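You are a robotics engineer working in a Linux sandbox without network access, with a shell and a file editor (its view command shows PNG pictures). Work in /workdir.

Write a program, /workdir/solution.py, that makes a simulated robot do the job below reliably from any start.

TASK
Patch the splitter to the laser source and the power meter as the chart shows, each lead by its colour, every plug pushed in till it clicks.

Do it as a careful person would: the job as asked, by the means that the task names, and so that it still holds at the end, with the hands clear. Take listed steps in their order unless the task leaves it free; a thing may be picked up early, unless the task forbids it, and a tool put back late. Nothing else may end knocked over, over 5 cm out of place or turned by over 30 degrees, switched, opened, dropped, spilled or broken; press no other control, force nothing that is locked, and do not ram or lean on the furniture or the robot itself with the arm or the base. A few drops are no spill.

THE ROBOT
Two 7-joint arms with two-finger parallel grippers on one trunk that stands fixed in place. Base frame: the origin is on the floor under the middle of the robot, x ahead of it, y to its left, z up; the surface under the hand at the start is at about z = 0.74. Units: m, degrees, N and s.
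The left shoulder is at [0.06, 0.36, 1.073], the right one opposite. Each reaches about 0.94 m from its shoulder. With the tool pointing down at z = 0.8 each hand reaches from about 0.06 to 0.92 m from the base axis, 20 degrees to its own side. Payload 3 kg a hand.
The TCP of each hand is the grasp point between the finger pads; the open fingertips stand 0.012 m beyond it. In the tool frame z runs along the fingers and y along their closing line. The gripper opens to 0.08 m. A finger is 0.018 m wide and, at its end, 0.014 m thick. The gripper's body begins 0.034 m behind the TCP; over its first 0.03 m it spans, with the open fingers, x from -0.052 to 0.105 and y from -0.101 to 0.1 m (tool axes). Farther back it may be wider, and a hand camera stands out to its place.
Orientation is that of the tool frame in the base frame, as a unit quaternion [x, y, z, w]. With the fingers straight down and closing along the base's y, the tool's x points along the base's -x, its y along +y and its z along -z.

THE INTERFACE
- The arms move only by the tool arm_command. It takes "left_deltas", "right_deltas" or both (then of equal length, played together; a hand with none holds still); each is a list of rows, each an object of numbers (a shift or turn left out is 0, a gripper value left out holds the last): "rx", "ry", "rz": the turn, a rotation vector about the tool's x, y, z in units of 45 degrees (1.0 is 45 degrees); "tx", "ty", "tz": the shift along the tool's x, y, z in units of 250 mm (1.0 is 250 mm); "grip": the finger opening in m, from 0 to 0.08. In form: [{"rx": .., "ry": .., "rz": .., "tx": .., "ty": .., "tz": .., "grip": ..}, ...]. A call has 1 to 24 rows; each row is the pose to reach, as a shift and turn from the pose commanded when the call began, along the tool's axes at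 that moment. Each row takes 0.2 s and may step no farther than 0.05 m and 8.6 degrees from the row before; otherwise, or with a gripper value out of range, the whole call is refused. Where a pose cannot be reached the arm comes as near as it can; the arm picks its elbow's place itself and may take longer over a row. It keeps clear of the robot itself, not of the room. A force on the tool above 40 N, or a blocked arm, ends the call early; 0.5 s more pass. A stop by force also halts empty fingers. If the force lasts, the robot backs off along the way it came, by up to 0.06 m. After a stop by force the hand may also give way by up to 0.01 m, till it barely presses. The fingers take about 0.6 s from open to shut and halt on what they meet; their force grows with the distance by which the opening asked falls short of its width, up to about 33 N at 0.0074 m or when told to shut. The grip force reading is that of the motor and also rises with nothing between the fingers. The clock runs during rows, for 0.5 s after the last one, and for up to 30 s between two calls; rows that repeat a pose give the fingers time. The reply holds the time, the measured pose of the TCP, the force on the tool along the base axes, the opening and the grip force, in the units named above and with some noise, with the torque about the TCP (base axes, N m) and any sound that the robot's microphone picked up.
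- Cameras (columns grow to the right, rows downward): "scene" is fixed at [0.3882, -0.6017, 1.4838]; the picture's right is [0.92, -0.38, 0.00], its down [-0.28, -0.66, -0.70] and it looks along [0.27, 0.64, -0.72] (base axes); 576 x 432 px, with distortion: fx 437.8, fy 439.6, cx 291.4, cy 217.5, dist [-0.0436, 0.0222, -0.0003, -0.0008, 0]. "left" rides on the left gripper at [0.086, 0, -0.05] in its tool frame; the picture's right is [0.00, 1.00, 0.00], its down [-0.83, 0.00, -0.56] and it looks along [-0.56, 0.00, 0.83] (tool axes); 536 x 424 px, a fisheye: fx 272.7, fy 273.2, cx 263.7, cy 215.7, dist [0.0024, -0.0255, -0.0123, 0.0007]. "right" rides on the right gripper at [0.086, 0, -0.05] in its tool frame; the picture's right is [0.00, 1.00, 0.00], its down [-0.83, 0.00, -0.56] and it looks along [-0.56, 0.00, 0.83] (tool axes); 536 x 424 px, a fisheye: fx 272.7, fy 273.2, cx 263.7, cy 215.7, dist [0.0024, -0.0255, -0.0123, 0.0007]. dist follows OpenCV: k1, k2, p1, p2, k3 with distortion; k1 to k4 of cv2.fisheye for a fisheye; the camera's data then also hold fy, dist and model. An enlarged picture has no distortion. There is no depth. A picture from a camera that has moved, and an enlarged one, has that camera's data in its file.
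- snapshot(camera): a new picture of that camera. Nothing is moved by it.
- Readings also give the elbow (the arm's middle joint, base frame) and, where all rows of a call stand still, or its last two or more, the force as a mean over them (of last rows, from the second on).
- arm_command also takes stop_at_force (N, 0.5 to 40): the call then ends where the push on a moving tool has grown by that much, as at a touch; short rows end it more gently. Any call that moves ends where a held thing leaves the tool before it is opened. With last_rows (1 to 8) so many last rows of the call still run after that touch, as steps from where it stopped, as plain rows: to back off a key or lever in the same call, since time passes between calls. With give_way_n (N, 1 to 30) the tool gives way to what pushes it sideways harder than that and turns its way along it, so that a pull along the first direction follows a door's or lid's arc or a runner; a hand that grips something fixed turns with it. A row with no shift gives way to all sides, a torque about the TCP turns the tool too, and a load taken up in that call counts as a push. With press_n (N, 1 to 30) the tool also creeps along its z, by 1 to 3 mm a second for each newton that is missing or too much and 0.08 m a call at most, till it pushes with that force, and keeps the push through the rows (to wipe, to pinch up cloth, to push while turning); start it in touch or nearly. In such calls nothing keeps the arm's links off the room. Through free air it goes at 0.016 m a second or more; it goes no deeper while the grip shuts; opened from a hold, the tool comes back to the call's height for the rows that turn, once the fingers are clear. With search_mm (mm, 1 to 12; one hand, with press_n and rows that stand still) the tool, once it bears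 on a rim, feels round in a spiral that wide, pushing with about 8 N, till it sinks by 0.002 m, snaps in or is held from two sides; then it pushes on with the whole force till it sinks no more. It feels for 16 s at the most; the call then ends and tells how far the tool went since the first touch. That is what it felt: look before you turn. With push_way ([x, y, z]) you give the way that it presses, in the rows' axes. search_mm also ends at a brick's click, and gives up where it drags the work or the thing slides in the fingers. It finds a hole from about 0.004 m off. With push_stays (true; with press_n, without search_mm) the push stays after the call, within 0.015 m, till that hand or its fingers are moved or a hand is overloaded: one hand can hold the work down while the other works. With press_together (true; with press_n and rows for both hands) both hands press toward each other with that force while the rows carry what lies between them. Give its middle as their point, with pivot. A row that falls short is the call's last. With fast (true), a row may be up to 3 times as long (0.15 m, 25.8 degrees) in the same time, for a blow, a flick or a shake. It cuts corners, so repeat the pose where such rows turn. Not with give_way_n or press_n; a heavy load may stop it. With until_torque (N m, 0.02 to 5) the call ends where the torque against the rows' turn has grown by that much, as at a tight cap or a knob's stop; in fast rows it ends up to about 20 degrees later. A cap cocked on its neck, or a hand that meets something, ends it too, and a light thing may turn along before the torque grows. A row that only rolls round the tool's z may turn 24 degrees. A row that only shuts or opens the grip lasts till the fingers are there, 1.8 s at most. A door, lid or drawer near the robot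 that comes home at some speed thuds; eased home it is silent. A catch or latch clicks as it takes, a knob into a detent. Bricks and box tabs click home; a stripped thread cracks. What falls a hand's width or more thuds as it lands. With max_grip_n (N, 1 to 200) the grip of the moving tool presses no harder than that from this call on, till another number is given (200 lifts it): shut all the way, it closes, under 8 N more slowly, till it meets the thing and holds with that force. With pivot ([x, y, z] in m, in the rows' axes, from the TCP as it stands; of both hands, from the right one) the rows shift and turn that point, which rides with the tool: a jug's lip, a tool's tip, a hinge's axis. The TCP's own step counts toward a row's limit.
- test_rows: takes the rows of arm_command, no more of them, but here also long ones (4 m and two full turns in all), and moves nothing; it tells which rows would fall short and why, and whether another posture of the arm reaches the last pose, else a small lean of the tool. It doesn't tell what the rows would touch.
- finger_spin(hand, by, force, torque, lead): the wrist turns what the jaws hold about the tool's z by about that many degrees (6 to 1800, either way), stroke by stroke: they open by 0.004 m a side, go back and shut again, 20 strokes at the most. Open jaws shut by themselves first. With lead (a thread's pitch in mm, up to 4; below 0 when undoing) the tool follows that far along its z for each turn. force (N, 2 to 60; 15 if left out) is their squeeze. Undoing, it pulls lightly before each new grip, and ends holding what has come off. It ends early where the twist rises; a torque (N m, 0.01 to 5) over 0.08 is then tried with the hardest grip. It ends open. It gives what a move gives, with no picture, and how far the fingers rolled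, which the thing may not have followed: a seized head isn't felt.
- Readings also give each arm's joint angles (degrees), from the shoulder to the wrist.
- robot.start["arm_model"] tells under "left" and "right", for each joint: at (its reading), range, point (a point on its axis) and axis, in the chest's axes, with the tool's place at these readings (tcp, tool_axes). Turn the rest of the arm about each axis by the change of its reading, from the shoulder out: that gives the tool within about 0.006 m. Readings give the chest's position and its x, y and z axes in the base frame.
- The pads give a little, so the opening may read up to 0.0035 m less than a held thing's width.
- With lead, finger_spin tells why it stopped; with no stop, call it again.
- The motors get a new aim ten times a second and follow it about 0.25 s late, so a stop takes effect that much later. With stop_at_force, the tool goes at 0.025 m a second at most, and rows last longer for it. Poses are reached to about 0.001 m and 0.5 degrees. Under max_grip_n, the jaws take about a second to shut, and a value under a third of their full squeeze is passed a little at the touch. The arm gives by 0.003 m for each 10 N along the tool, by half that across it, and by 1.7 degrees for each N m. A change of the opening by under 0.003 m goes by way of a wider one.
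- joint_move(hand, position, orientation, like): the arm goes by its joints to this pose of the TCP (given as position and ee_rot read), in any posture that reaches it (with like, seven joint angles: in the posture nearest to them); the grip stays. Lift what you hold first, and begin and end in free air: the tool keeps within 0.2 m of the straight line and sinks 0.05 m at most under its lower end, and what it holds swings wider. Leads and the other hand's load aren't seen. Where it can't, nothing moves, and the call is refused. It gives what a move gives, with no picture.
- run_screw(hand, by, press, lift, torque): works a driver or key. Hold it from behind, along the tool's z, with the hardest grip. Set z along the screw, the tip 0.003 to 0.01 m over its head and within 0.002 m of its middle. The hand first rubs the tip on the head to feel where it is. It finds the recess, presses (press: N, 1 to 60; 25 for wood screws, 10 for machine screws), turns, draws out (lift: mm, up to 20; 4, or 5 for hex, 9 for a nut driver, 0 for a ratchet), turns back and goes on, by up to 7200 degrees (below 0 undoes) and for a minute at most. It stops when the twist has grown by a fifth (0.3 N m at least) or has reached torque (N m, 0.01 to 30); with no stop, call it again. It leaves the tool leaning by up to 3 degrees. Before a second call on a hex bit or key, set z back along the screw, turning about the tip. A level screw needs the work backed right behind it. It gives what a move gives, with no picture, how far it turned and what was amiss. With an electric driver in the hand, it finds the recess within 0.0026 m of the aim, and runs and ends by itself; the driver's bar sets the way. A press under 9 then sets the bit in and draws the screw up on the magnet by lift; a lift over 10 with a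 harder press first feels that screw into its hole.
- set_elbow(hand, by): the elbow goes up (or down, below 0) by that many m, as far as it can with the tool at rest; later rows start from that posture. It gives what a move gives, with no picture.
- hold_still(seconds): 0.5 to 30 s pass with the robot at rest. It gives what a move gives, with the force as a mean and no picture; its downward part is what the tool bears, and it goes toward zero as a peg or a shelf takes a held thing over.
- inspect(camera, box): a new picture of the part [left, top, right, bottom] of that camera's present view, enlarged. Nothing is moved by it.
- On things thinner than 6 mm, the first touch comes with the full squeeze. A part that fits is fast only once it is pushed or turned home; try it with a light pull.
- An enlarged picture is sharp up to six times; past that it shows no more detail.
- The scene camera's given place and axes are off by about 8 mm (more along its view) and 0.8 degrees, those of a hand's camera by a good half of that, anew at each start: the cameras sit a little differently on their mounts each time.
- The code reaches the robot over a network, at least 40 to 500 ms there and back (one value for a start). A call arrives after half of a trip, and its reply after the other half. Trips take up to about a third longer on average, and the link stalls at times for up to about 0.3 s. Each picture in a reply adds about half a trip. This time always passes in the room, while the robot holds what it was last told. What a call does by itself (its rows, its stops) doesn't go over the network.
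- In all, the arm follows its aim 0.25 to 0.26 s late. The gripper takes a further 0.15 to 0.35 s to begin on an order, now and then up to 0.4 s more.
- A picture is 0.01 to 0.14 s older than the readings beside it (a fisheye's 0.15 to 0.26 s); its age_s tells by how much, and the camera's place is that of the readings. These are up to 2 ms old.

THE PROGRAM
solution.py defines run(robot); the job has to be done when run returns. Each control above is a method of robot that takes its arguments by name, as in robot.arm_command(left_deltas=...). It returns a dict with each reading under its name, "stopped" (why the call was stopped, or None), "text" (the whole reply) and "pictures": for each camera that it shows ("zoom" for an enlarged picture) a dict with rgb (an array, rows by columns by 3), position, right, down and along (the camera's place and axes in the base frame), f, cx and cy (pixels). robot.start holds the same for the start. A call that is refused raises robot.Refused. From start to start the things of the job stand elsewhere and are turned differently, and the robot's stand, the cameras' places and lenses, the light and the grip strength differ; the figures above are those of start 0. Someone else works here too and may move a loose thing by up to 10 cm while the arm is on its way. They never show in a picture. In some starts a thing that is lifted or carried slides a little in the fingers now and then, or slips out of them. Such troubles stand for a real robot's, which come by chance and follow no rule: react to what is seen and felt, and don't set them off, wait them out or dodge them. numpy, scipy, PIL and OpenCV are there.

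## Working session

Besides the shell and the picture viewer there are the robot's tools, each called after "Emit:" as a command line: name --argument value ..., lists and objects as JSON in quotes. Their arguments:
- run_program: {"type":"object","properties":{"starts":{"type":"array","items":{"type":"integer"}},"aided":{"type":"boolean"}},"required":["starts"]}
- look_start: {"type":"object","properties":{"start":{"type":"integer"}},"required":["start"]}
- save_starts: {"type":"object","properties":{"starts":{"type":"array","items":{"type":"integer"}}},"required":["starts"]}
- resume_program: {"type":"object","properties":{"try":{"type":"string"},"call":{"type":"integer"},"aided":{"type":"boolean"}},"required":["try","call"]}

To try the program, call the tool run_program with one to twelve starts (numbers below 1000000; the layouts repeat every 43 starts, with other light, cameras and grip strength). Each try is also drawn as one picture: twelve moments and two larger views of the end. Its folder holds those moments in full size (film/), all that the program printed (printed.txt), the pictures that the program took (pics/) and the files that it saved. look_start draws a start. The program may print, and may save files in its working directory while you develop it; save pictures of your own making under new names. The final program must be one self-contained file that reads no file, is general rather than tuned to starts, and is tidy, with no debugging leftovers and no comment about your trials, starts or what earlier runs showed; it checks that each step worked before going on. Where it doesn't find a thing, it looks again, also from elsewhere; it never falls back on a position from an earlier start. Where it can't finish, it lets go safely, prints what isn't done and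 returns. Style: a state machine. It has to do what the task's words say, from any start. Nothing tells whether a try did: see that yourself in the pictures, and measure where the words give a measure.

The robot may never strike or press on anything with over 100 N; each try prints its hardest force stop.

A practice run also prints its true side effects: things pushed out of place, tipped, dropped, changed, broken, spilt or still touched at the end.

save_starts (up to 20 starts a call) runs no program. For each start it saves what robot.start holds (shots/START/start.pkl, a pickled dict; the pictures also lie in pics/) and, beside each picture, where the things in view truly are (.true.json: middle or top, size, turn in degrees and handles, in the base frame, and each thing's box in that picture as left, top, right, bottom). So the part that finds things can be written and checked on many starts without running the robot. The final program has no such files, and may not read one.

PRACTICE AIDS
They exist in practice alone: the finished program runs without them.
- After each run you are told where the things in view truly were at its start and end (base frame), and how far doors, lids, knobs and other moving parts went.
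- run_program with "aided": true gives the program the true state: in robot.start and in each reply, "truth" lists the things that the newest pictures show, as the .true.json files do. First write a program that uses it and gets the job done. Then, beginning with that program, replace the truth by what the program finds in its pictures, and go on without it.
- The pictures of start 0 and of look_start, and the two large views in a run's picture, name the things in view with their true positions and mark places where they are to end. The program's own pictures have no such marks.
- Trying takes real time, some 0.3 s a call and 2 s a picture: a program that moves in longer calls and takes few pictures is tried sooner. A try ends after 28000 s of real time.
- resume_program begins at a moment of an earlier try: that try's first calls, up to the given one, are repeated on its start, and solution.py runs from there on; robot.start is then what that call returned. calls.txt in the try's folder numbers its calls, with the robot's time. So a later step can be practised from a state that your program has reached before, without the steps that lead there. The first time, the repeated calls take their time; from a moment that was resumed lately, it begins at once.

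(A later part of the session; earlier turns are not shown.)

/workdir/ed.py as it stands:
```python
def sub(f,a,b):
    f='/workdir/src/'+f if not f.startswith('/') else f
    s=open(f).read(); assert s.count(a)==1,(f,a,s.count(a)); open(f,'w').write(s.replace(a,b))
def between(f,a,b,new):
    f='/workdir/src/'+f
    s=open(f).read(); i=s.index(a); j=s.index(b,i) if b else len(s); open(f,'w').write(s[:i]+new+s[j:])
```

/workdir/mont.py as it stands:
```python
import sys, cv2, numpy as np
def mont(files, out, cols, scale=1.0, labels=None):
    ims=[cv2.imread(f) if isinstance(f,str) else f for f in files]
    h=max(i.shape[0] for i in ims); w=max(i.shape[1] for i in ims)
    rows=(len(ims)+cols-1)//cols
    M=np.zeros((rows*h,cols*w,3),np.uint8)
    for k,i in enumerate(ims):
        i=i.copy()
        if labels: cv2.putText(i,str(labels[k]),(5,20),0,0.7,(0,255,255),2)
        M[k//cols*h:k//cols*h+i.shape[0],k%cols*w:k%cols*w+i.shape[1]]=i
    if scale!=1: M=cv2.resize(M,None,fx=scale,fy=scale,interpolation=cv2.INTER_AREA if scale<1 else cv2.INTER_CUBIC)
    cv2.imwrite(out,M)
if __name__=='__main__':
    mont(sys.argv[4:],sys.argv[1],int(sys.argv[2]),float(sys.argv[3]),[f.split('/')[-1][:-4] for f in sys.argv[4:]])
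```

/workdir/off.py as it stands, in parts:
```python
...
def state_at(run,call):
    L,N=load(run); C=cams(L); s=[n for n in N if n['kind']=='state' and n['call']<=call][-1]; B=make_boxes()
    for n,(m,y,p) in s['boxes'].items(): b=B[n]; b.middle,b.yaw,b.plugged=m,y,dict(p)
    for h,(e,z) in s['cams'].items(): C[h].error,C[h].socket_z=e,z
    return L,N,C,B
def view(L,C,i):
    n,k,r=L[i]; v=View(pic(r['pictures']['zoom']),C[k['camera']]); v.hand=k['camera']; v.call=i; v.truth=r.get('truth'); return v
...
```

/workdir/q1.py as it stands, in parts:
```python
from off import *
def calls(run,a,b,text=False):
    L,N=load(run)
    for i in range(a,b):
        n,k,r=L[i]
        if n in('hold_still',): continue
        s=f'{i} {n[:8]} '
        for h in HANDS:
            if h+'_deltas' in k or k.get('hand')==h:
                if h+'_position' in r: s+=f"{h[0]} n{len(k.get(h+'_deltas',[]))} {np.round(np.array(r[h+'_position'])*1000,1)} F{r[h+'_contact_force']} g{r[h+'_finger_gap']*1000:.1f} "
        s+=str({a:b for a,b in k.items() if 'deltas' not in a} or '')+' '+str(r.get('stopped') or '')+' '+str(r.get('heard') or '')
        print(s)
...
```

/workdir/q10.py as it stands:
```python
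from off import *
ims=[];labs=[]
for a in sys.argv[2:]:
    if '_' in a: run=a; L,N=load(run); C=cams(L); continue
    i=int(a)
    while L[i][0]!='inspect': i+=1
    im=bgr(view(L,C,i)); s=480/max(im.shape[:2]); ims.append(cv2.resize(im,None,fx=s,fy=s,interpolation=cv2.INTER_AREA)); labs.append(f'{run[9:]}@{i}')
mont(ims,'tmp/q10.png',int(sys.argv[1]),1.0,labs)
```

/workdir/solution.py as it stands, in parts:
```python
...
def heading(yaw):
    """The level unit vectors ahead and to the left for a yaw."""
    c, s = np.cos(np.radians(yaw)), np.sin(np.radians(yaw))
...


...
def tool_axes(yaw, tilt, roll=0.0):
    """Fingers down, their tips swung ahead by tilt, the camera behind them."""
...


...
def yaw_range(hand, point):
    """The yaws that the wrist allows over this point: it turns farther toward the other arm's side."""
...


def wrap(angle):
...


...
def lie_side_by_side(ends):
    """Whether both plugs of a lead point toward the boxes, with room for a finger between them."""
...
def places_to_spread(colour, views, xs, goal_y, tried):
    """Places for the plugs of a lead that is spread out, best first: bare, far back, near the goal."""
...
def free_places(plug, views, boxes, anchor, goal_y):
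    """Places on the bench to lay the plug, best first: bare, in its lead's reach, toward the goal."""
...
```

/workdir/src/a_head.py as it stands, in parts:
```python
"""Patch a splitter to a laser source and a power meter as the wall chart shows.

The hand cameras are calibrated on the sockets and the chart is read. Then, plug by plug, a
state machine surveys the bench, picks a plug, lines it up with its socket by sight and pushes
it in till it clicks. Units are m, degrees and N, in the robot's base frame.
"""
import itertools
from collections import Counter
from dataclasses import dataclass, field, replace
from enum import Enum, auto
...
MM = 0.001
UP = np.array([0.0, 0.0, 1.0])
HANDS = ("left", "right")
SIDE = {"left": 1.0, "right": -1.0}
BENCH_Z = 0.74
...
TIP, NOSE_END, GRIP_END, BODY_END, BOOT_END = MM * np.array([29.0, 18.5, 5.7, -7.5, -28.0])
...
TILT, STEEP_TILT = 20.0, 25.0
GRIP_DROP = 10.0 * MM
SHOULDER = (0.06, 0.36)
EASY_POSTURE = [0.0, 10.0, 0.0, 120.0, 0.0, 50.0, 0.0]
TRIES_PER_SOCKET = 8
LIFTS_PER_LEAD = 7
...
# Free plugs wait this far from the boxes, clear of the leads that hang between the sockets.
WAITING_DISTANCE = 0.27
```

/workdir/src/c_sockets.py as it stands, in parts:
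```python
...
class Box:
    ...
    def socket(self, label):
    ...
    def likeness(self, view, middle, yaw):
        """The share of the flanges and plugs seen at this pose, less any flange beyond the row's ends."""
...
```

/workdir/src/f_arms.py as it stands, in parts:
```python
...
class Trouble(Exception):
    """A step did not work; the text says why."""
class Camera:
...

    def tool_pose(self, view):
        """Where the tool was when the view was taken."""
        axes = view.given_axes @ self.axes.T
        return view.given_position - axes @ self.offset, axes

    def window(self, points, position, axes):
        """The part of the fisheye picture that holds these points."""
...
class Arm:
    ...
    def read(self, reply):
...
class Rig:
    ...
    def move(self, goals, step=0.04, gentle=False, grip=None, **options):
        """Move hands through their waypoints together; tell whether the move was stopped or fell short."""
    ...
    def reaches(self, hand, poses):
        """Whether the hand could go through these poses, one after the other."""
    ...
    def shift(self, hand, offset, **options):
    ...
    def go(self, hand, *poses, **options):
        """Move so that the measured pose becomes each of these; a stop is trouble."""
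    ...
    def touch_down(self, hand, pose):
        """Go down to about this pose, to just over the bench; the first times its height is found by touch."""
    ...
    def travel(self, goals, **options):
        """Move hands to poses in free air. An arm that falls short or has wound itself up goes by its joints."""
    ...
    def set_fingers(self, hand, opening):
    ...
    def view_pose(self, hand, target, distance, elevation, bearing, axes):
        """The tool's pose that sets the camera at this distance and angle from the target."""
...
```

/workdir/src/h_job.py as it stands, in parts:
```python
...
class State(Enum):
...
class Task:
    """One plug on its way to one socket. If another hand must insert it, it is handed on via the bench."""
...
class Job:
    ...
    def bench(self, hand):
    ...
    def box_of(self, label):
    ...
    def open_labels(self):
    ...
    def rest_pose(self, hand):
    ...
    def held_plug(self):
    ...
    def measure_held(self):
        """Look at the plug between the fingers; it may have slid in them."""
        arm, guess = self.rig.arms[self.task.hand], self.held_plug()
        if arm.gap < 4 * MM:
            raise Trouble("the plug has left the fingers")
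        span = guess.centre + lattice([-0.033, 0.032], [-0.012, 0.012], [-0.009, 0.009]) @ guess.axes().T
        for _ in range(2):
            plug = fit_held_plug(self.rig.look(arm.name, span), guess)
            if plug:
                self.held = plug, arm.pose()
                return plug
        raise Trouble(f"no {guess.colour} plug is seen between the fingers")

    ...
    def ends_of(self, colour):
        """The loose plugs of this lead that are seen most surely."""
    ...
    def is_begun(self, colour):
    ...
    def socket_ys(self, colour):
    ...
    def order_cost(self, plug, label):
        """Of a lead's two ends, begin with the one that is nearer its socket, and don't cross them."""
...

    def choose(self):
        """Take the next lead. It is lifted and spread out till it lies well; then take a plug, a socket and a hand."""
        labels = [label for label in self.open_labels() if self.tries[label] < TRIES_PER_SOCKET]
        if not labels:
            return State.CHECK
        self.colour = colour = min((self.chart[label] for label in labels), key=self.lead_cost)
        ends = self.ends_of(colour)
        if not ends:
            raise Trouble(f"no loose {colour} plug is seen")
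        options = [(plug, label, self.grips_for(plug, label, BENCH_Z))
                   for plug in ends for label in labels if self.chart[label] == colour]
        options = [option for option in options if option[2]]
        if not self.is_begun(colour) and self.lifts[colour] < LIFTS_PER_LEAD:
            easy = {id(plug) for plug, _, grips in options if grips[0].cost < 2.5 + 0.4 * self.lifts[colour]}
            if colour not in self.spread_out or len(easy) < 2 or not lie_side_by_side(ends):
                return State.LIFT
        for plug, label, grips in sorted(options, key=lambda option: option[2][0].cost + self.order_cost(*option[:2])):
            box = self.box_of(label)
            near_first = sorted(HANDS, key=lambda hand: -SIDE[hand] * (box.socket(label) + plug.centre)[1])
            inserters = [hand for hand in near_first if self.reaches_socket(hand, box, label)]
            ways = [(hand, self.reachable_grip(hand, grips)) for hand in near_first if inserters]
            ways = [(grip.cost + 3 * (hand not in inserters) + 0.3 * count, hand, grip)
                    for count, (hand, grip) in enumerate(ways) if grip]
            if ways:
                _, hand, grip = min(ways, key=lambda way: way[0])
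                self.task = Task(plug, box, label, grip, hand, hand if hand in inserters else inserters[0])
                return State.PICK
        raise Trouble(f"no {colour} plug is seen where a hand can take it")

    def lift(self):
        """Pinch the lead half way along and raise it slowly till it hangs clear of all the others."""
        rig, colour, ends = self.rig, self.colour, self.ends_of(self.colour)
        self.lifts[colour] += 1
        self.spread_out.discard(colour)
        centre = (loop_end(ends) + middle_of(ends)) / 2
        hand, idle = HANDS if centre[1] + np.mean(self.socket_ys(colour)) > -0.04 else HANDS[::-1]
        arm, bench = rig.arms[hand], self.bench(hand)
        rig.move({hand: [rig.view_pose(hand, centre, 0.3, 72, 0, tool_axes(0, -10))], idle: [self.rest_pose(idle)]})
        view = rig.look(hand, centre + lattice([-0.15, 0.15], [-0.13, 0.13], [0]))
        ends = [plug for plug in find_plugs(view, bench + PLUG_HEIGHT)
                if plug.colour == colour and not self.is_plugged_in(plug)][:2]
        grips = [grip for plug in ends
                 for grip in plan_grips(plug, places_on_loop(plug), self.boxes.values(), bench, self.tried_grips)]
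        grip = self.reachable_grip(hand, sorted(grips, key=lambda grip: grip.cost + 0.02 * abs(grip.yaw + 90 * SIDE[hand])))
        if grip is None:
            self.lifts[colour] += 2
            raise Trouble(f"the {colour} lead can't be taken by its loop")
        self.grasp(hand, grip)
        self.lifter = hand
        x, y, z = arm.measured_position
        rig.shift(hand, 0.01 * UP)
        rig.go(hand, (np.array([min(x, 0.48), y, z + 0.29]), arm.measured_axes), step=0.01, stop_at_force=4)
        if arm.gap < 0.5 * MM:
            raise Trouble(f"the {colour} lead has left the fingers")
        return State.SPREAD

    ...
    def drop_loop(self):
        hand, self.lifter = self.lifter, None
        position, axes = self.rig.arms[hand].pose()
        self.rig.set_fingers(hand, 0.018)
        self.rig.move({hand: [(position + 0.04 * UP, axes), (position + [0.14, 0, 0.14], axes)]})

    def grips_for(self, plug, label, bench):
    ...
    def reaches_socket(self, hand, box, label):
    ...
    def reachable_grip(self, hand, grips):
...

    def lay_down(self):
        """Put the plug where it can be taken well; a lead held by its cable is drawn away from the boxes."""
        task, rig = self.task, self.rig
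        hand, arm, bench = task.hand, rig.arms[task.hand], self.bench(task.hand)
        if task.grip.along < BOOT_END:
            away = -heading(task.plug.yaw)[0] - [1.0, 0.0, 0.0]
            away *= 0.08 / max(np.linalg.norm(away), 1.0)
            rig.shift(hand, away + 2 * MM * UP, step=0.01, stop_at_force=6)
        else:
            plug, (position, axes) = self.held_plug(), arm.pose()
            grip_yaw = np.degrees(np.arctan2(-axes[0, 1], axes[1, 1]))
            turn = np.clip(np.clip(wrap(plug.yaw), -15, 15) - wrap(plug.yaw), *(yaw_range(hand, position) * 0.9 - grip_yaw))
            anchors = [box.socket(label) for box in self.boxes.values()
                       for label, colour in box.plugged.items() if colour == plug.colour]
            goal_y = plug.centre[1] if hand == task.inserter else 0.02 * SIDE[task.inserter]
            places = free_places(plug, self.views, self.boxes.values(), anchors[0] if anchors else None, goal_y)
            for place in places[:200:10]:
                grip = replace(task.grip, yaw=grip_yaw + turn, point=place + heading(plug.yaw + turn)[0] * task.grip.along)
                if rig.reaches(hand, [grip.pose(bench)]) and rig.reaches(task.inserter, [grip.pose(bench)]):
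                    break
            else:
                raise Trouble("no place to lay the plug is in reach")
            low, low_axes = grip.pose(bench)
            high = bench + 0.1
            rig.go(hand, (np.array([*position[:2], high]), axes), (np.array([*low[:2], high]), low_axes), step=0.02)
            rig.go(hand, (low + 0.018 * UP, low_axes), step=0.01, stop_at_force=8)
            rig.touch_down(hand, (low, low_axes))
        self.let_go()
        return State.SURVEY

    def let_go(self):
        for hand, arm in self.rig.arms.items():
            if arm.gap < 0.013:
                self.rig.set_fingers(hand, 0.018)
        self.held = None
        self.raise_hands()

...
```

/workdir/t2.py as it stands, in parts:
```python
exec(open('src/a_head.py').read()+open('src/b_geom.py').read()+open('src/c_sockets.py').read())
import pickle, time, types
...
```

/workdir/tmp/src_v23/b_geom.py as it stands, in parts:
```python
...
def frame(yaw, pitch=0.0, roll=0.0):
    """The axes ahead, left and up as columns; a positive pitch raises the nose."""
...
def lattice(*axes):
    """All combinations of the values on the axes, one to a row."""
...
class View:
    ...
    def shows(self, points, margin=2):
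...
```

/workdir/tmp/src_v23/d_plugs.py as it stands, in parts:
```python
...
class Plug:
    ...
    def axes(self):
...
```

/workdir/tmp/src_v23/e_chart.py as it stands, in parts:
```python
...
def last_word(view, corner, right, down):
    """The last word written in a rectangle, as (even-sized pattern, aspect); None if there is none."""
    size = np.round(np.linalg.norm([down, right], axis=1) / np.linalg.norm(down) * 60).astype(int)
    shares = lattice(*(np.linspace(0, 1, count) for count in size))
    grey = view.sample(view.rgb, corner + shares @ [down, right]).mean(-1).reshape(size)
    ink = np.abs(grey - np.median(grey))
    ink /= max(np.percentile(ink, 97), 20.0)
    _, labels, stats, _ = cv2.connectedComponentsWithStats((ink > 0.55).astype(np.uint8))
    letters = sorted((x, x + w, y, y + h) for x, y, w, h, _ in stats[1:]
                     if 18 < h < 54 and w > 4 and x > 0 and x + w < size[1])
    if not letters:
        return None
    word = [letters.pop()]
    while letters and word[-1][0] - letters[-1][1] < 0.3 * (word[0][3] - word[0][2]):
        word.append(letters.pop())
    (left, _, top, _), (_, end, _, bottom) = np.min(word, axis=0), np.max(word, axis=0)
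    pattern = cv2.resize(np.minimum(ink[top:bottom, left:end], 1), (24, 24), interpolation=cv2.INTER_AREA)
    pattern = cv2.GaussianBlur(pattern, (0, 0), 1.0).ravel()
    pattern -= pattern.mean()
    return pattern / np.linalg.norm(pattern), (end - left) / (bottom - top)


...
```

```bash
cd /workdir && python3 q1.py 027_start66 345 385 | cut -c1-260; python3 q1.py 027_start78 140 166 | cut -c1-200; python3 q10.py 3 027_start66 348 361 027_start78 141 153 157 158
```

```text
345 inspect {'camera': 'right', 'box': [225, 21, 460, 279]}  
346 arm_comm l n7 [ 598.5  319.3 1028.5] F[-0.3, 0.4, 0.0] g18.1 r n7 [ 363.8 -170.5  972.4] F[0.2, -0.4, 0.0] g18.0   
348 inspect {'camera': 'right', 'box': [141, 58, 384, 291]}  
349 test_row   
350 arm_comm r n24 [ 315.  -224.2  886.1] F[0.2, 0.0, 0.2] g18.0   
351 arm_comm r n6 [ 306.7 -233.7  870. ] F[0.0, -0.3, -0.1] g18.0   
352 arm_comm r n12 [ 306.4 -233.4  869.3] F[0.7, -0.2, 0.5] g18.0 {'stop_at_force': 8}  
353 arm_comm l n19 [ 453.2  179.7 1021.3] F[-0.6, 0.1, 0.0] g18.1 r n19 [ 456.1 -259.8 1021.2] F[0.3, 0.4, -0.4] g18.0   
355 inspect {'camera': 'left', 'box': [70, 18, 301, 310]}  
356 inspect {'camera': 'left', 'box': [230, 18, 460, 310]}  
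357 inspect {'camera': 'right', 'box': [67, 20, 298, 312]}  
358 inspect {'camera': 'right', 'box': [227, 20, 460, 311]}  
359 arm_comm l n7 [ 602.5  319.4 1030.8] F[0.3, -0.4, 0.0] g18.1 r n7 [ 366.8 -169.7  973.6] F[-0.6, 0.2, 0.1] g18.0   
361 inspect {'camera': 'right', 'box': [140, 56, 382, 289]}  
362 test_row   
363 arm_comm r n24 [ 306.9 -221.9  884.1] F[0.7, -0.8, 0.0] g18.0   
364 arm_comm r n5 [ 301.1 -226.6  873.9] F[-0.9, -0.2, 0.6] g18.0   
365 arm_comm r n12 [ 301.1 -226.7  873.8] F[0.6, -0.1, 0.3] g18.0 {'stop_at_force': 8}  
366 arm_comm l n17 [ 557.9  302.3 1019.1] F[0.5, 0.9, 0.3] g18.1 r n17 [ 555.2 -380.5 1021.7] F[0.7, 0.1, 0.1] g18.0   
367 joint_mo r n0 [ 639.8 -380.3 1020.1] F[-0.4, 0.0, 0.2] g18.0 {'hand': 'right', 'position': [0.64, np.float64(-0.37999999999999995), np.float64(1.02)], 'like': [0.0, 10.0, 0.0, 120.0, 0.0, 50.0, 0.0], 'orientation': [0.0, 1.0, 0.0, 0.0]}  
368 arm_comm r n4 [ 555.5 -380.9 1018.2] F[0.4, 0.3, 0.3] g18.0   
370 inspect {'camera': 'left', 'box': [67, 14, 298, 275]}  
371 inspect {'camera': 'left', 'box': [227, 14, 459, 275]}  
372 inspect {'camera': 'right', 'box': [65, 20, 299, 281]}  
373 inspect {'camera': 'right', 'box': [227, 20, 461, 281]}  
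374 arm_comm l n9 [ 599.8  320.2 1030.7] F[0.1, -0.1, 0.2] g18.1 r n9 [ 370.2 -175.   973.9] F[-0.6, 0.5, -0.2] g18.0   
376 inspect {'camera': 'right', 'box': [142, 55, 384, 287]}  
377 test_row   
378 arm_comm r n24 [ 293.1 -220.   872. ] F[0.4, 0.1, -0.8] g18.0   
379 arm_comm r n2 [ 290.6 -221.9  869. ] F[1.3, -0.7, -0.5] g18.0   
380 arm_comm r n11 [ 290.1 -222.7  769.3] F[-0.5, -0.3, 0.7] g18.0 {'stop_at_force': 8}  
381 arm_comm r n8 [ 290.7 -222.8  755.4] F[-0.3, -0.2, -0.5] g18.0 {'stop_at_force': 3}  
382 arm_comm r n7 [ 290.9 -223.5  752.8] F[0.1, 0.0, 0.5] g18.0 {'stop_at_force': 3}  
383 arm_comm r n1 [ 290.9 -223.5  752.8] F[0.0, -0.3, -0.4] g1.7   
384 arm_comm r n2 [ 290.7 -223.9  762.9] F[0.3, -0.2, -0.6] g1.3   
140 test_row   
141 test_row   
142 test_row   
143 test_row   
144 arm_comm l n9 [ 602.3  322.3 1030.8] F[0.9, -0.5, -0.8] g18.0 r n9 [492.9 -24.4 872.2] F[-0.4, 0.3, 0.5] g18.2   
146 inspect {'camera': 'right', 'box': [177, 95, 334, 260]}  
147 test_row   
148 arm_comm r n8 [449.5   4.4 864.1] F[-0.1, -0.8, 0.9] g25.3   
149 arm_comm r n11 [473.9 -15.1 771.8] F[-0.2, 0.1, -0.9] g25.3 {'stop_at_force': 8}  
150 arm_comm r n9 [477.9 -20.6 757.5] F[-0.2, 0.4, 0.4] g25.3 {'stop_at_force': 3}  
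151 arm_comm r n7 [479.1 -20.  754.8] F[0.4, -0.7, 0.5] g25.3 {'stop_at_force': 3} stopped in row 7 (right hand): the force on the tool changed by as much as was asked; the commanded pose now lies on 
152 arm_comm r n2 [478.9 -19.9 755.8] F[1.1, 0.0, 0.2] g25.3   
153 arm_comm r n1 [478.9 -19.9 755.8] F[-0.4, 0.9, 0.3] g8.1   
154 arm_comm r n2 [479.  -20.  758.5] F[-0.1, -0.1, -0.5] g8.1   
155 arm_comm r n7 [478.7 -21.2 844.1] F[0.1, -0.2, 0.3] g8.1   
157 inspect {'camera': 'right', 'box': [237, 252, 316, 340]}  
158 inspect {'camera': 'right', 'box': [236, 252, 316, 340]}  
159 test_row   
160 test_row   
161 arm_comm r n13 [665.3 -25.7 843.5] F[0.6, -1.0, -0.6] g8.1   
162 arm_comm r n8 [664.1 -28.9 773.2] F[0.4, -0.2, -0.2] g8.1 {'stop_at_force': 8}  
163 arm_comm r n9 [663.  -28.7 758.2] F[0.1, -0.1, -0.4] g8.1 {'stop_at_force': 3}  
164 arm_comm r n9 [664.9 -27.3 755.2] F[-0.1, 0.8, 0.0] g8.1 {'stop_at_force': 3}  
165 arm_comm r n1 [664.9 -27.3 755.2] F[-0.1, 0.5, 0.1] g18.0   
```

View /workdir/tmp/q10.png

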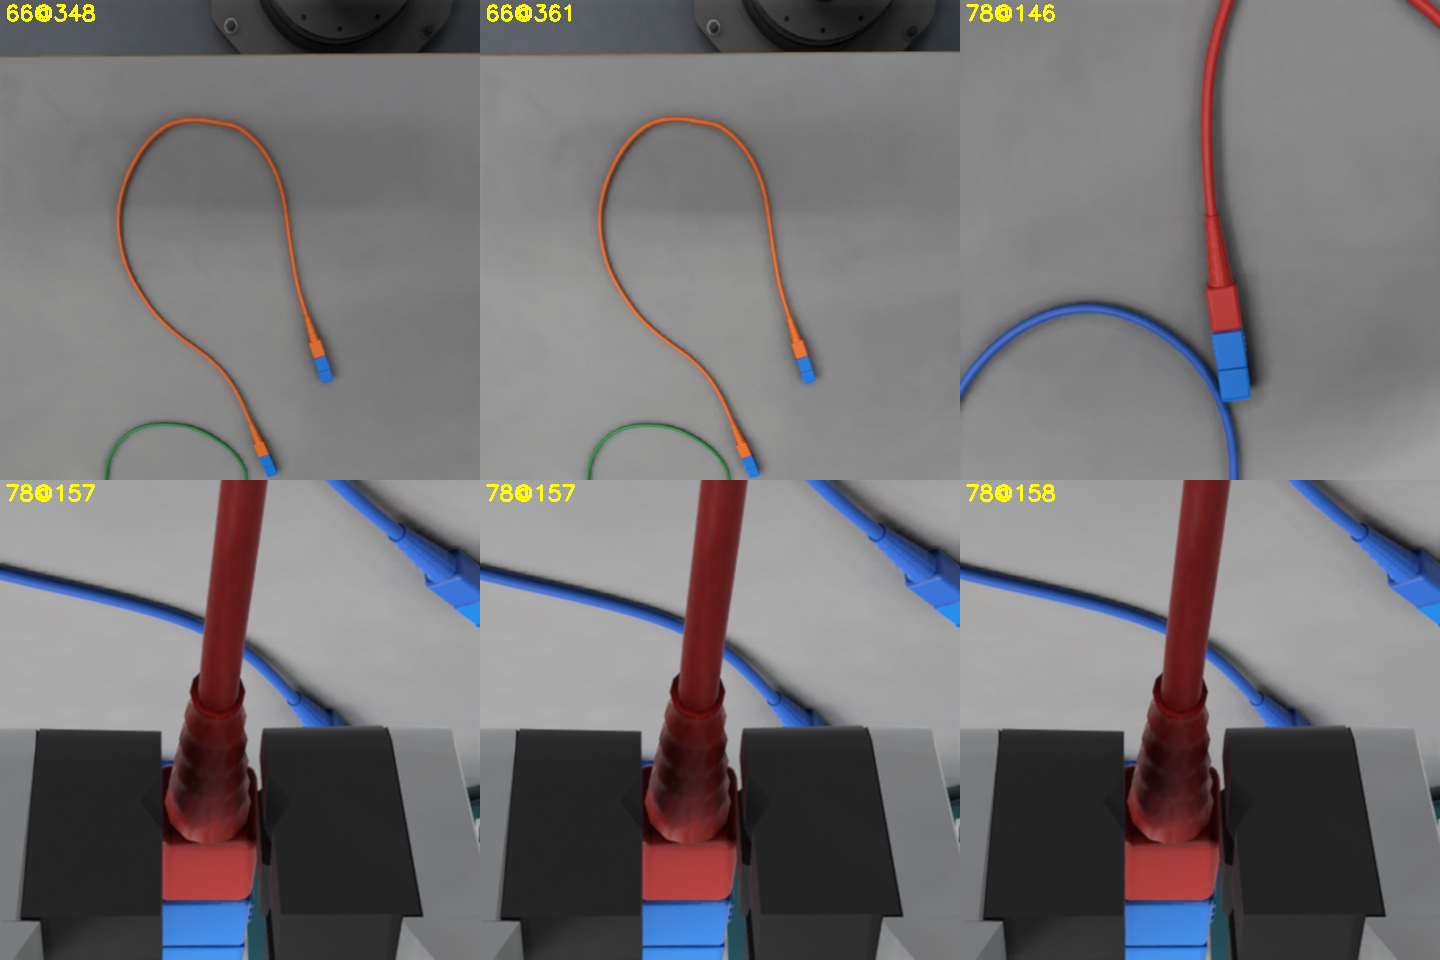

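```bash
cd /workdir && python3 - <<'EOF'
from off import *
L,N,C,B=state_at('027_start66',345)
print([(n['call'],n['name']) for n in N if n['kind']=='state' and 290<n['call']<440])
for n in N:
    if n['kind']=='plugs' and 300<n['call']<420: print(n['call'],[(p['colour'],np.round(p['centre'][:2],3).tolist(),round(p['yaw']),round(p['score'],2)) for p in n['plugs'] if p['colour']=='orange'])
    if n['kind']=='grasp' and 300<n['call']<420: print(n['call'],n['grip'])
print([L[i][2]['right_joint angles'] for i in (346,350,351,352,363,364,365,378,379,380)])
print(L[349][2]['text'][:300]); print(L[352][2]['text'][:600])
EOF
python3 top.py 027_start66 345
```

```text
[(296, 'choose'), (300, 'pick'), (310, 'carry'), (316, 'align'), (329, 'push'), (334, 'release'), (339, 'survey'), (345, 'choose'), (345, 'lift'), (352, 'recover'), (352, 'survey'), (358, 'choose'), (358, 'lift'), (365, 'recover'), (365, 'survey'), (373, 'choose'), (373, 'lift'), (386, 'spread'), (393, 'survey'), (401, 'choose'), (405, 'pick'), (415, 'carry'), (421, 'align'), (434, 'push'), (438, 'release')]
309 {'along': -0.003, 'point': array([ 0.53056163, -0.03834647,  0.74892735]), 'yaw': np.float64(-71.45905991045255), 'tilt': 20.0, 'opening': 0.021, 'fit_to_insert': True, 'cost': np.float64(0.5858362396418102)}
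345 [('orange', [0.435, -0.114], 20, 0.98), ('orange', [0.527, -0.153], 20, 0.98)]
358 [('orange', [0.436, -0.114], 21, 0.96), ('orange', [0.527, -0.153], 20, 0.94)]
373 [('orange', [0.527, -0.154], 22, 0.94), ('orange', [0.435, -0.114], 23, 0.93)]
383 {'along': np.float64(-0.218), 'point': array([ 0.29047929, -0.22290537,  0.74492726]), 'yaw': np.float64(122.34456709469976), 'tilt': 0.0, 'opening': 0.018000000000000002, 'fit_to_insert': False, 'cost': np.float64(4.289378268378799)}
401 [('orange', [0.497, 0.011], -4, 0.94), ('orange', [0.521, -0.074], 4, 0.91)]
414 {'along': -0.003, 'point': array([0.49332953, 0.01087768, 0.74873213]), 'yaw': np.float64(0.5323488328280064), 'tilt': 20.0, 'opening': 0.018000000000000002, 'fit_to_insert': True, 'cost': np.float64(0.0021293953313120256)}
[[37.8, -20.4, -8.1, 154.3, 2.8, 54.5, 28.9], [48.3, -24.2, -26.6, 174.0, -23.0, 31.6, -75.3], [73.1, -34.5, -63.8, 173.7, -56.3, 37.9, -76.9], [73.2, -34.1, -64.0, 173.7, -56.3, 37.6, -76.8], [69.1, -32.2, -53.1, 173.0, -44.9, 38.5, -56.5], [75.2, -36.8, -63.9, 173.7, -56.9, 40.8, -61.6], [75.1, -36.8, -63.9, 173.7, -56.8, 40.8, -61.6], [-18.0, -42.0, 69.5, 173.7, 62.7, 44.6, -126.6], [-21.2, -48.4, 74.8, 173.6, 69.6, 50.4, -135.5], [-53.9, -40.9, 114.4, 165.7, 97.2, 37.0, -154.3]]
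every row is in reach
time_s: 642.4
left_position: [0.5985, 0.3194, 1.0286]
left_ee_rot: [-0.001, 1.0, 0.002, -0.003]
left_contact_force: [0.2, -0.2, 0.1]
left_torque: [0.05, -0.01, 0.02]
left_finger_gap: 0.0181
left_grip_force: 0.0
left_joint angles: [-17.0, 1.6, 21.5, 123.2, -0.9, 55.6, 5.0]
left_elbow: [0.1483, 0.3547, 1.3876]
right_position: [0.3064, -0.2334, 0.8693]
right_ee_rot: [0.941, -0.337, -0.001, 0.002]
right_contact_force: [0.7, -0.2, 0.5]
right_torque: [0.0, 0.0, 0.0]
right_finger_gap: 0.018
right_grip_force: 0.0
right_joint angles: [73.2, -34.1, -64.0, 173.7, -56.3, 37.6, -76.8]
right_elbow: [0.0877,
```

View /workdir/tmp/top.png

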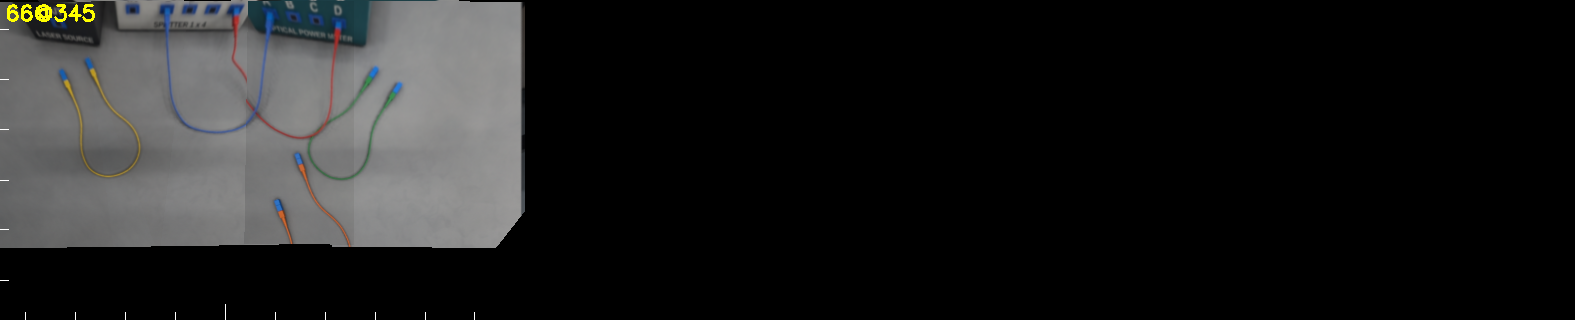

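```bash
cd /workdir && python3 - <<'EOF'
from ed import *
sub('h_job.py','''        span = guess.centre + lattice([-0.033, 0.032], [-0.012, 0.012], [-0.009, 0.009]) @ guess.axes().T
        for _ in range(2):
''','''        for leeway in (0.009, 0.018):
            span = guess.centre + lattice([-0.033, 0.032], [-0.012, 0.012], [-leeway, leeway]) @ guess.axes().T
''')
between('a_head.py','"""Patch a','import itertools','''"""Patch a splitter to a laser source and a power meter as the wall chart shows.

A state machine finds the instruments, calibrates the hand cameras on their sockets and reads
the chart. Then it takes one lead at a time: it lifts the lead clear of the others and spreads
it out on a bare place, and for each of its ends picks the plug, lines it up with its socket by
sight, pushes it in till it clicks and sees that it stays. After any trouble it puts down what
it holds and looks the bench over again. Units are m, degrees and N, in the robot's base frame.
"""
''')
EOF
cat src/*.py > tmp/all.py; python3 - <<'EOF'
import ast,re,collections
src=open('/workdir/tmp/all.py').read(); t=ast.parse(src)
names=collections.Counter(n.id for n in ast.walk(t) if isinstance(n,ast.Name) and isinstance(n.ctx,ast.Load))
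attrs=collections.Counter(n.attr for n in ast.walk(t) if isinstance(n,ast.Attribute) and isinstance(n.ctx,ast.Load))
for n in ast.walk(t):
    if isinstance(n,(ast.FunctionDef,ast.ClassDef)) and not names[n.name] and not attrs[n.name]: print('unused def',n.name)
    if isinstance(n,ast.Attribute) and isinstance(n.ctx,ast.Store) and not attrs[n.attr]: print('unused attr',n.attr)
    if isinstance(n,(ast.Import,ast.ImportFrom)):
        for a in n.names:
            if not names[(a.asname or a.name)]: print('unused import',a.name)
for n in t.body:
    if isinstance(n,ast.Assign):
        for x in ast.walk(n):
            if isinstance(x,ast.Name) and isinstance(x.ctx,ast.Store) and not names[x.id]: print('unused const',x.id)
for f in ast.walk(t):
    if isinstance(f,ast.FunctionDef):
        st={x.id for x in ast.walk(f) if isinstance(x,ast.Name) and isinstance(x.ctx,ast.Store)}|{a.arg for a in f.args.args}
        ld={x.id for x in ast.walk(f) if isinstance(x,ast.Name) and isinstance(x.ctx,ast.Load)}
        u=st-ld-{'_','self'}
        if u: print(f.name,u)
for i,l in enumerate(src.split('\n'),1):
    if len(l)>115: print(i,len(l),l)
EOF
```

```text
unused def __init__
unused def __init__
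unused def tool_pose
unused def __init__
unused def __init__
unused def __init__
unused def find_boxes
unused def calibrate
unused def survey
unused def choose
unused def lift
unused def pick
unused def lay_down
unused def carry
unused def align
unused def push
unused def release
unused def check
unused def recover
unused def park
last_word {'labels'}
380 118         if self.middle is not None and self.likeness(view, self.middle, self.yaw) > np.max(scores - 0.1, initial=0.6):
1317 116         self.rig.travel({hand: (np.array([0.556 - back, y, 1.02]), tool_axes(0, 0)) for hand, y in middles.items()},
1343 116             return sum(np.linalg.norm(plug.centre - old.centre) < 0.015 for old in self.vanished) * 0.2 - plug.score
1370 119         """Take the next lead. It is lifted and spread out till it lies well; then take a plug, a socket and a hand."""
1385 119         for plug, label, grips in sorted(options, key=lambda option: option[2][0].cost + self.order_cost(*option[:2])):
1406 116         rig.move({hand: [rig.view_pose(hand, centre, 0.3, 72, 0, tool_axes(0, -10))], idle: [self.rest_pose(idle)]})
1412 124         grip = self.reachable_grip(hand, sorted(grips, key=lambda grip: grip.cost + 0.02 * abs(grip.yaw + 90 * SIDE[hand])))
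1426 116         """Let the hanging plugs down on a bare place and draw the loop back from them, so that they point ahead."""
1432 121         for place in places_to_spread(colour, self.views, xs, np.mean(self.socket_ys(colour)), self.tried_places)[:60:6]:
1434 116             arc = [(bend + [x, 0, z], axes) for x, z in ((0.255, 0.285), (0.185, 0.225), (0.075, 0.13), (0, 0.005))]
1487 118         centre = arm.measured_position - heading(yaw)[0] * ((arm.measured_position - plug.centre) @ plug.axes()[:, 0])
1533 124             turn = np.clip(np.clip(wrap(plug.yaw), -15, 15) - wrap(plug.yaw), *(yaw_range(hand, position) * 0.9 - grip_yaw))
1539 123                 grip = replace(task.grip, yaw=grip_yaw + turn, point=place + heading(plug.yaw + turn)[0] * task.grip.along)
1546 116             rig.go(hand, (np.array([*position[:2], high]), axes), (np.array([*low[:2], high]), low_axes), step=0.02)
1651 121             self.rig.move({hand: [self.rig.view_pose(hand, target, 0.22, 42, box.yaw + bearing, tool_axes(box.yaw, 5))]})
```

```bash
cd /workdir && grep -n "tool_pose\b" *.py | grep -v solution; python3 - <<'EOF'
from ed import *
sub('f_arms.py','''    def tool_pose(self, view):
        """Where the tool was when the view was taken."""
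        axes = view.given_axes @ self.axes.T
        return view.given_position - axes @ self.offset, axes

''','')
sub('e_chart.py','_, labels, stats, _ = cv2.connectedComponentsWithStats((ink > 0.55).astype(np.uint8))','stats = cv2.connectedComponentsWithStats((ink > 0.55).astype(np.uint8))[2]')
sub('c_sockets.py','''        if self.middle is not None and self.likeness(view, self.middle, self.yaw) > np.max(scores - 0.1, initial=0.6):
            return True
''','''        enough_to_stay = np.max(scores - 0.1, initial=0.6)
        if self.middle is not None and self.likeness(view, self.middle, self.yaw) > enough_to_stay:
            return True
''')
sub('h_job.py','''        self.rig.travel({hand: (np.array([0.556 - back, y, 1.02]), tool_axes(0, 0)) for hand, y in middles.items()},
                        grip=dict.fromkeys(HANDS, 0.018))
''','''        poses = {hand: (np.array([0.556 - back, y, 1.02]), tool_axes(0, 0)) for hand, y in middles.items()}
        self.rig.travel(poses, grip=dict.fromkeys(HANDS, OPENING))
''')
sub('a_head.py','''GRIP_DROP = 10.0 * MM
''','''GRIP_DROP = 10.0 * MM
# The fingers open no wider than this to let go, so that they stay clear of the neighbouring plugs.
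OPENING = 18 * MM
''')
sub('h_job.py','''        self.rig.set_fingers(hand, 0.018)
        self.rig.move({hand: [(position + 0.04''','''        self.rig.set_fingers(hand, OPENING)
        self.rig.move({hand: [(position + 0.04''')
sub('h_job.py','''                self.rig.set_fingers(hand, 0.018)
        self.held = None''','''                self.rig.set_fingers(hand, OPENING)
        self.held = None''')
sub('h_job.py','''            return sum(np.linalg.norm(plug.centre - old.centre) < 0.015 for old in self.vanished) * 0.2 - plug.score
''','''            refuted = sum(np.linalg.norm(plug.centre - old.centre) < 0.015 for old in self.vanished)
            return 0.2 * refuted - plug.score
''')
between('h_job.py','    def choose(self):','    def lift(self):','''    def choose(self):
        """Take the next lead: it is lifted and spread till it lies well, then its plugs go in one by one."""
        labels = [label for label in self.open_labels() if self.tries[label] < TRIES_PER_SOCKET]
        if not labels:
            return State.CHECK
        self.colour = colour = min((self.chart[label] for label in labels), key=self.lead_cost)
        ends = self.ends_of(colour)
        if not ends:
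            raise Trouble(f"no loose {colour} plug is seen")
        options = [(plug, label, self.grips_for(plug, label, BENCH_Z))
                   for plug in ends for label in labels if self.chart[label] == colour]
        options = [option for option in options if option[2]]
        if not self.is_begun(colour) and self.lifts[colour] < LIFTS_PER_LEAD:
            easy = {id(plug) for plug, _, grips in options if grips[0].cost < 2.5 + 0.4 * self.lifts[colour]}
            if colour not in self.spread_out or len(easy) < 2 or not lie_side_by_side(ends):
                return State.LIFT
        for option in sorted(options, key=lambda option: option[2][0].cost + self.order_cost(*option[:2])):
            self.task = self.task_for(*option)
            if self.task:
                return State.PICK
        raise Trouble(f"no {colour} plug is seen where a hand can take it")

    def task_for(self, plug, label, grips):
        """Give the plug to the hand that takes it best; None if it or its socket is out of reach."""
        box = self.box_of(label)
        near_first = sorted(HANDS, key=lambda hand: -SIDE[hand] * (box.socket(label) + plug.centre)[1])
        inserters = [hand for hand in near_first if self.reaches_socket(hand, box, label)]
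        ways = [(hand, self.reachable_grip(hand, grips)) for hand in near_first if inserters]
        ways = [(grip.cost + 3 * (hand not in inserters) + 0.3 * count, hand, grip)
                for count, (hand, grip) in enumerate(ways) if grip]
        if not ways:
            return None
        _, hand, grip = min(ways, key=lambda way: way[0])
        return Task(plug, box, label, grip, hand, hand if hand in inserters else inserters[0])

''')
sub('h_job.py','''        rig.move({hand: [rig.view_pose(hand, centre, 0.3, 72, 0, tool_axes(0, -10))], idle: [self.rest_pose(idle)]})
''','''        eye = rig.view_pose(hand, centre, 0.3, 72, 0, tool_axes(0, -10))
        rig.move({hand: [eye], idle: [self.rest_pose(idle)]})
''')
sub('h_job.py','''        grip = self.reachable_grip(hand, sorted(grips, key=lambda grip: grip.cost + 0.02 * abs(grip.yaw + 90 * SIDE[hand])))
''','''        grips.sort(key=lambda grip: grip.cost + 0.02 * abs(grip.yaw + 90 * SIDE[hand]))
        grip = self.reachable_grip(hand, grips)
''')
sub('h_job.py','''        """Let the hanging plugs down on a bare place and draw the loop back from them, so that they point ahead."""
''','''        """Let the hanging plugs down on a bare place and draw the loop back, so that they point ahead."""
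''')
sub('h_job.py','''        for place in places_to_spread(colour, self.views, xs, np.mean(self.socket_ys(colour)), self.tried_places)[:60:6]:
''','''        places = places_to_spread(colour, self.views, xs, np.mean(self.socket_ys(colour)), self.tried_places)
        for place in places[:60:6]:
''')
sub('h_job.py','''            arc = [(bend + [x, 0, z], axes) for x, z in ((0.255, 0.285), (0.185, 0.225), (0.075, 0.13), (0, 0.005))]
''','''            arc = [(bend + [ahead, 0, up], axes) for ahead, up in SPREADING_ARC]
''')
sub('a_head.py','''WAITING_DISTANCE = 0.27
''','''WAITING_DISTANCE = 0.27
# The way of the hand that spreads a hanging lead: ahead of and over the place for the lead's bend.
SPREADING_ARC = ((0.255, 0.285), (0.185, 0.225), (0.075, 0.13), (0.0, 0.005))
''')
sub('h_job.py','''        centre = arm.measured_position - heading(yaw)[0] * ((arm.measured_position - plug.centre) @ plug.axes()[:, 0])
''','''        along = (arm.measured_position - plug.centre) @ plug.axes()[:, 0]
        centre = arm.measured_position - heading(yaw)[0] * along
''')
between('h_job.py','    def lay_down(self):','    def let_go(self):','''    def lay_down(self):
        """Put the plug where it can be taken well; a lead held by its cable is drawn away from the boxes."""
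        task, rig = self.task, self.rig
        if task.grip.along < BOOT_END:
            away = -heading(task.plug.yaw)[0] - [1.0, 0.0, 0.0]
            away *= 0.08 / max(np.linalg.norm(away), 1.0)
            rig.shift(task.hand, away + 2 * MM * UP, step=0.01, stop_at_force=6)
        else:
            poses = rig.arms[task.hand].pose(), self.pose_to_lay_down()
            high = self.bench(task.hand) + 0.1
            rig.go(task.hand, *((np.array([x, y, high]), axes) for (x, y, _), axes in poses), step=0.02)
            rig.go(task.hand, (poses[1][0] + 0.018 * UP, poses[1][1]), step=0.01, stop_at_force=8)
            rig.touch_down(task.hand, poses[1])
        self.let_go()
        return State.SURVEY

    def pose_to_lay_down(self):
        """The tool's pose that sets the held plug on a free place, turned toward the boxes."""
        task, plug = self.task, self.held_plug()
        position, axes = self.rig.arms[task.hand].pose()
        grip_yaw = np.degrees(np.arctan2(-axes[0, 1], axes[1, 1]))
        turn = np.clip(wrap(plug.yaw), -15, 15) - wrap(plug.yaw)
        turn = np.clip(turn, *(yaw_range(task.hand, position) * 0.9 - grip_yaw))
        anchor = next((box.socket(label) for box in self.boxes.values()
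                       for label, colour in box.plugged.items() if colour == plug.colour), None)
        goal_y = plug.centre[1] if task.hand == task.inserter else 0.02 * SIDE[task.inserter]
        for place in free_places(plug, self.views, self.boxes.values(), anchor, goal_y)[:200:10]:
            point = place + heading(plug.yaw + turn)[0] * task.grip.along
            pose = replace(task.grip, yaw=grip_yaw + turn, point=point).pose(self.bench(task.hand))
            if all(self.rig.reaches(hand, [pose]) for hand in (task.hand, task.inserter)):
                return pose
        raise Trouble("no place to lay the plug is in reach")

''')
sub('h_job.py','''            self.rig.move({hand: [self.rig.view_pose(hand, target, 0.22, 42, box.yaw + bearing, tool_axes(box.yaw, 5))]})
''','''            eye = self.rig.view_pose(hand, target, 0.22, 42, box.yaw + bearing, tool_axes(box.yaw, 5))
            self.rig.move({hand: [eye]})
''')
EOF
cat src/*.py > tmp/all.py; awk 'length>115' tmp/all.py; cat src/*.py dev.py > solution.py && python3 -c "import solution"
```

```text
(no output)
```

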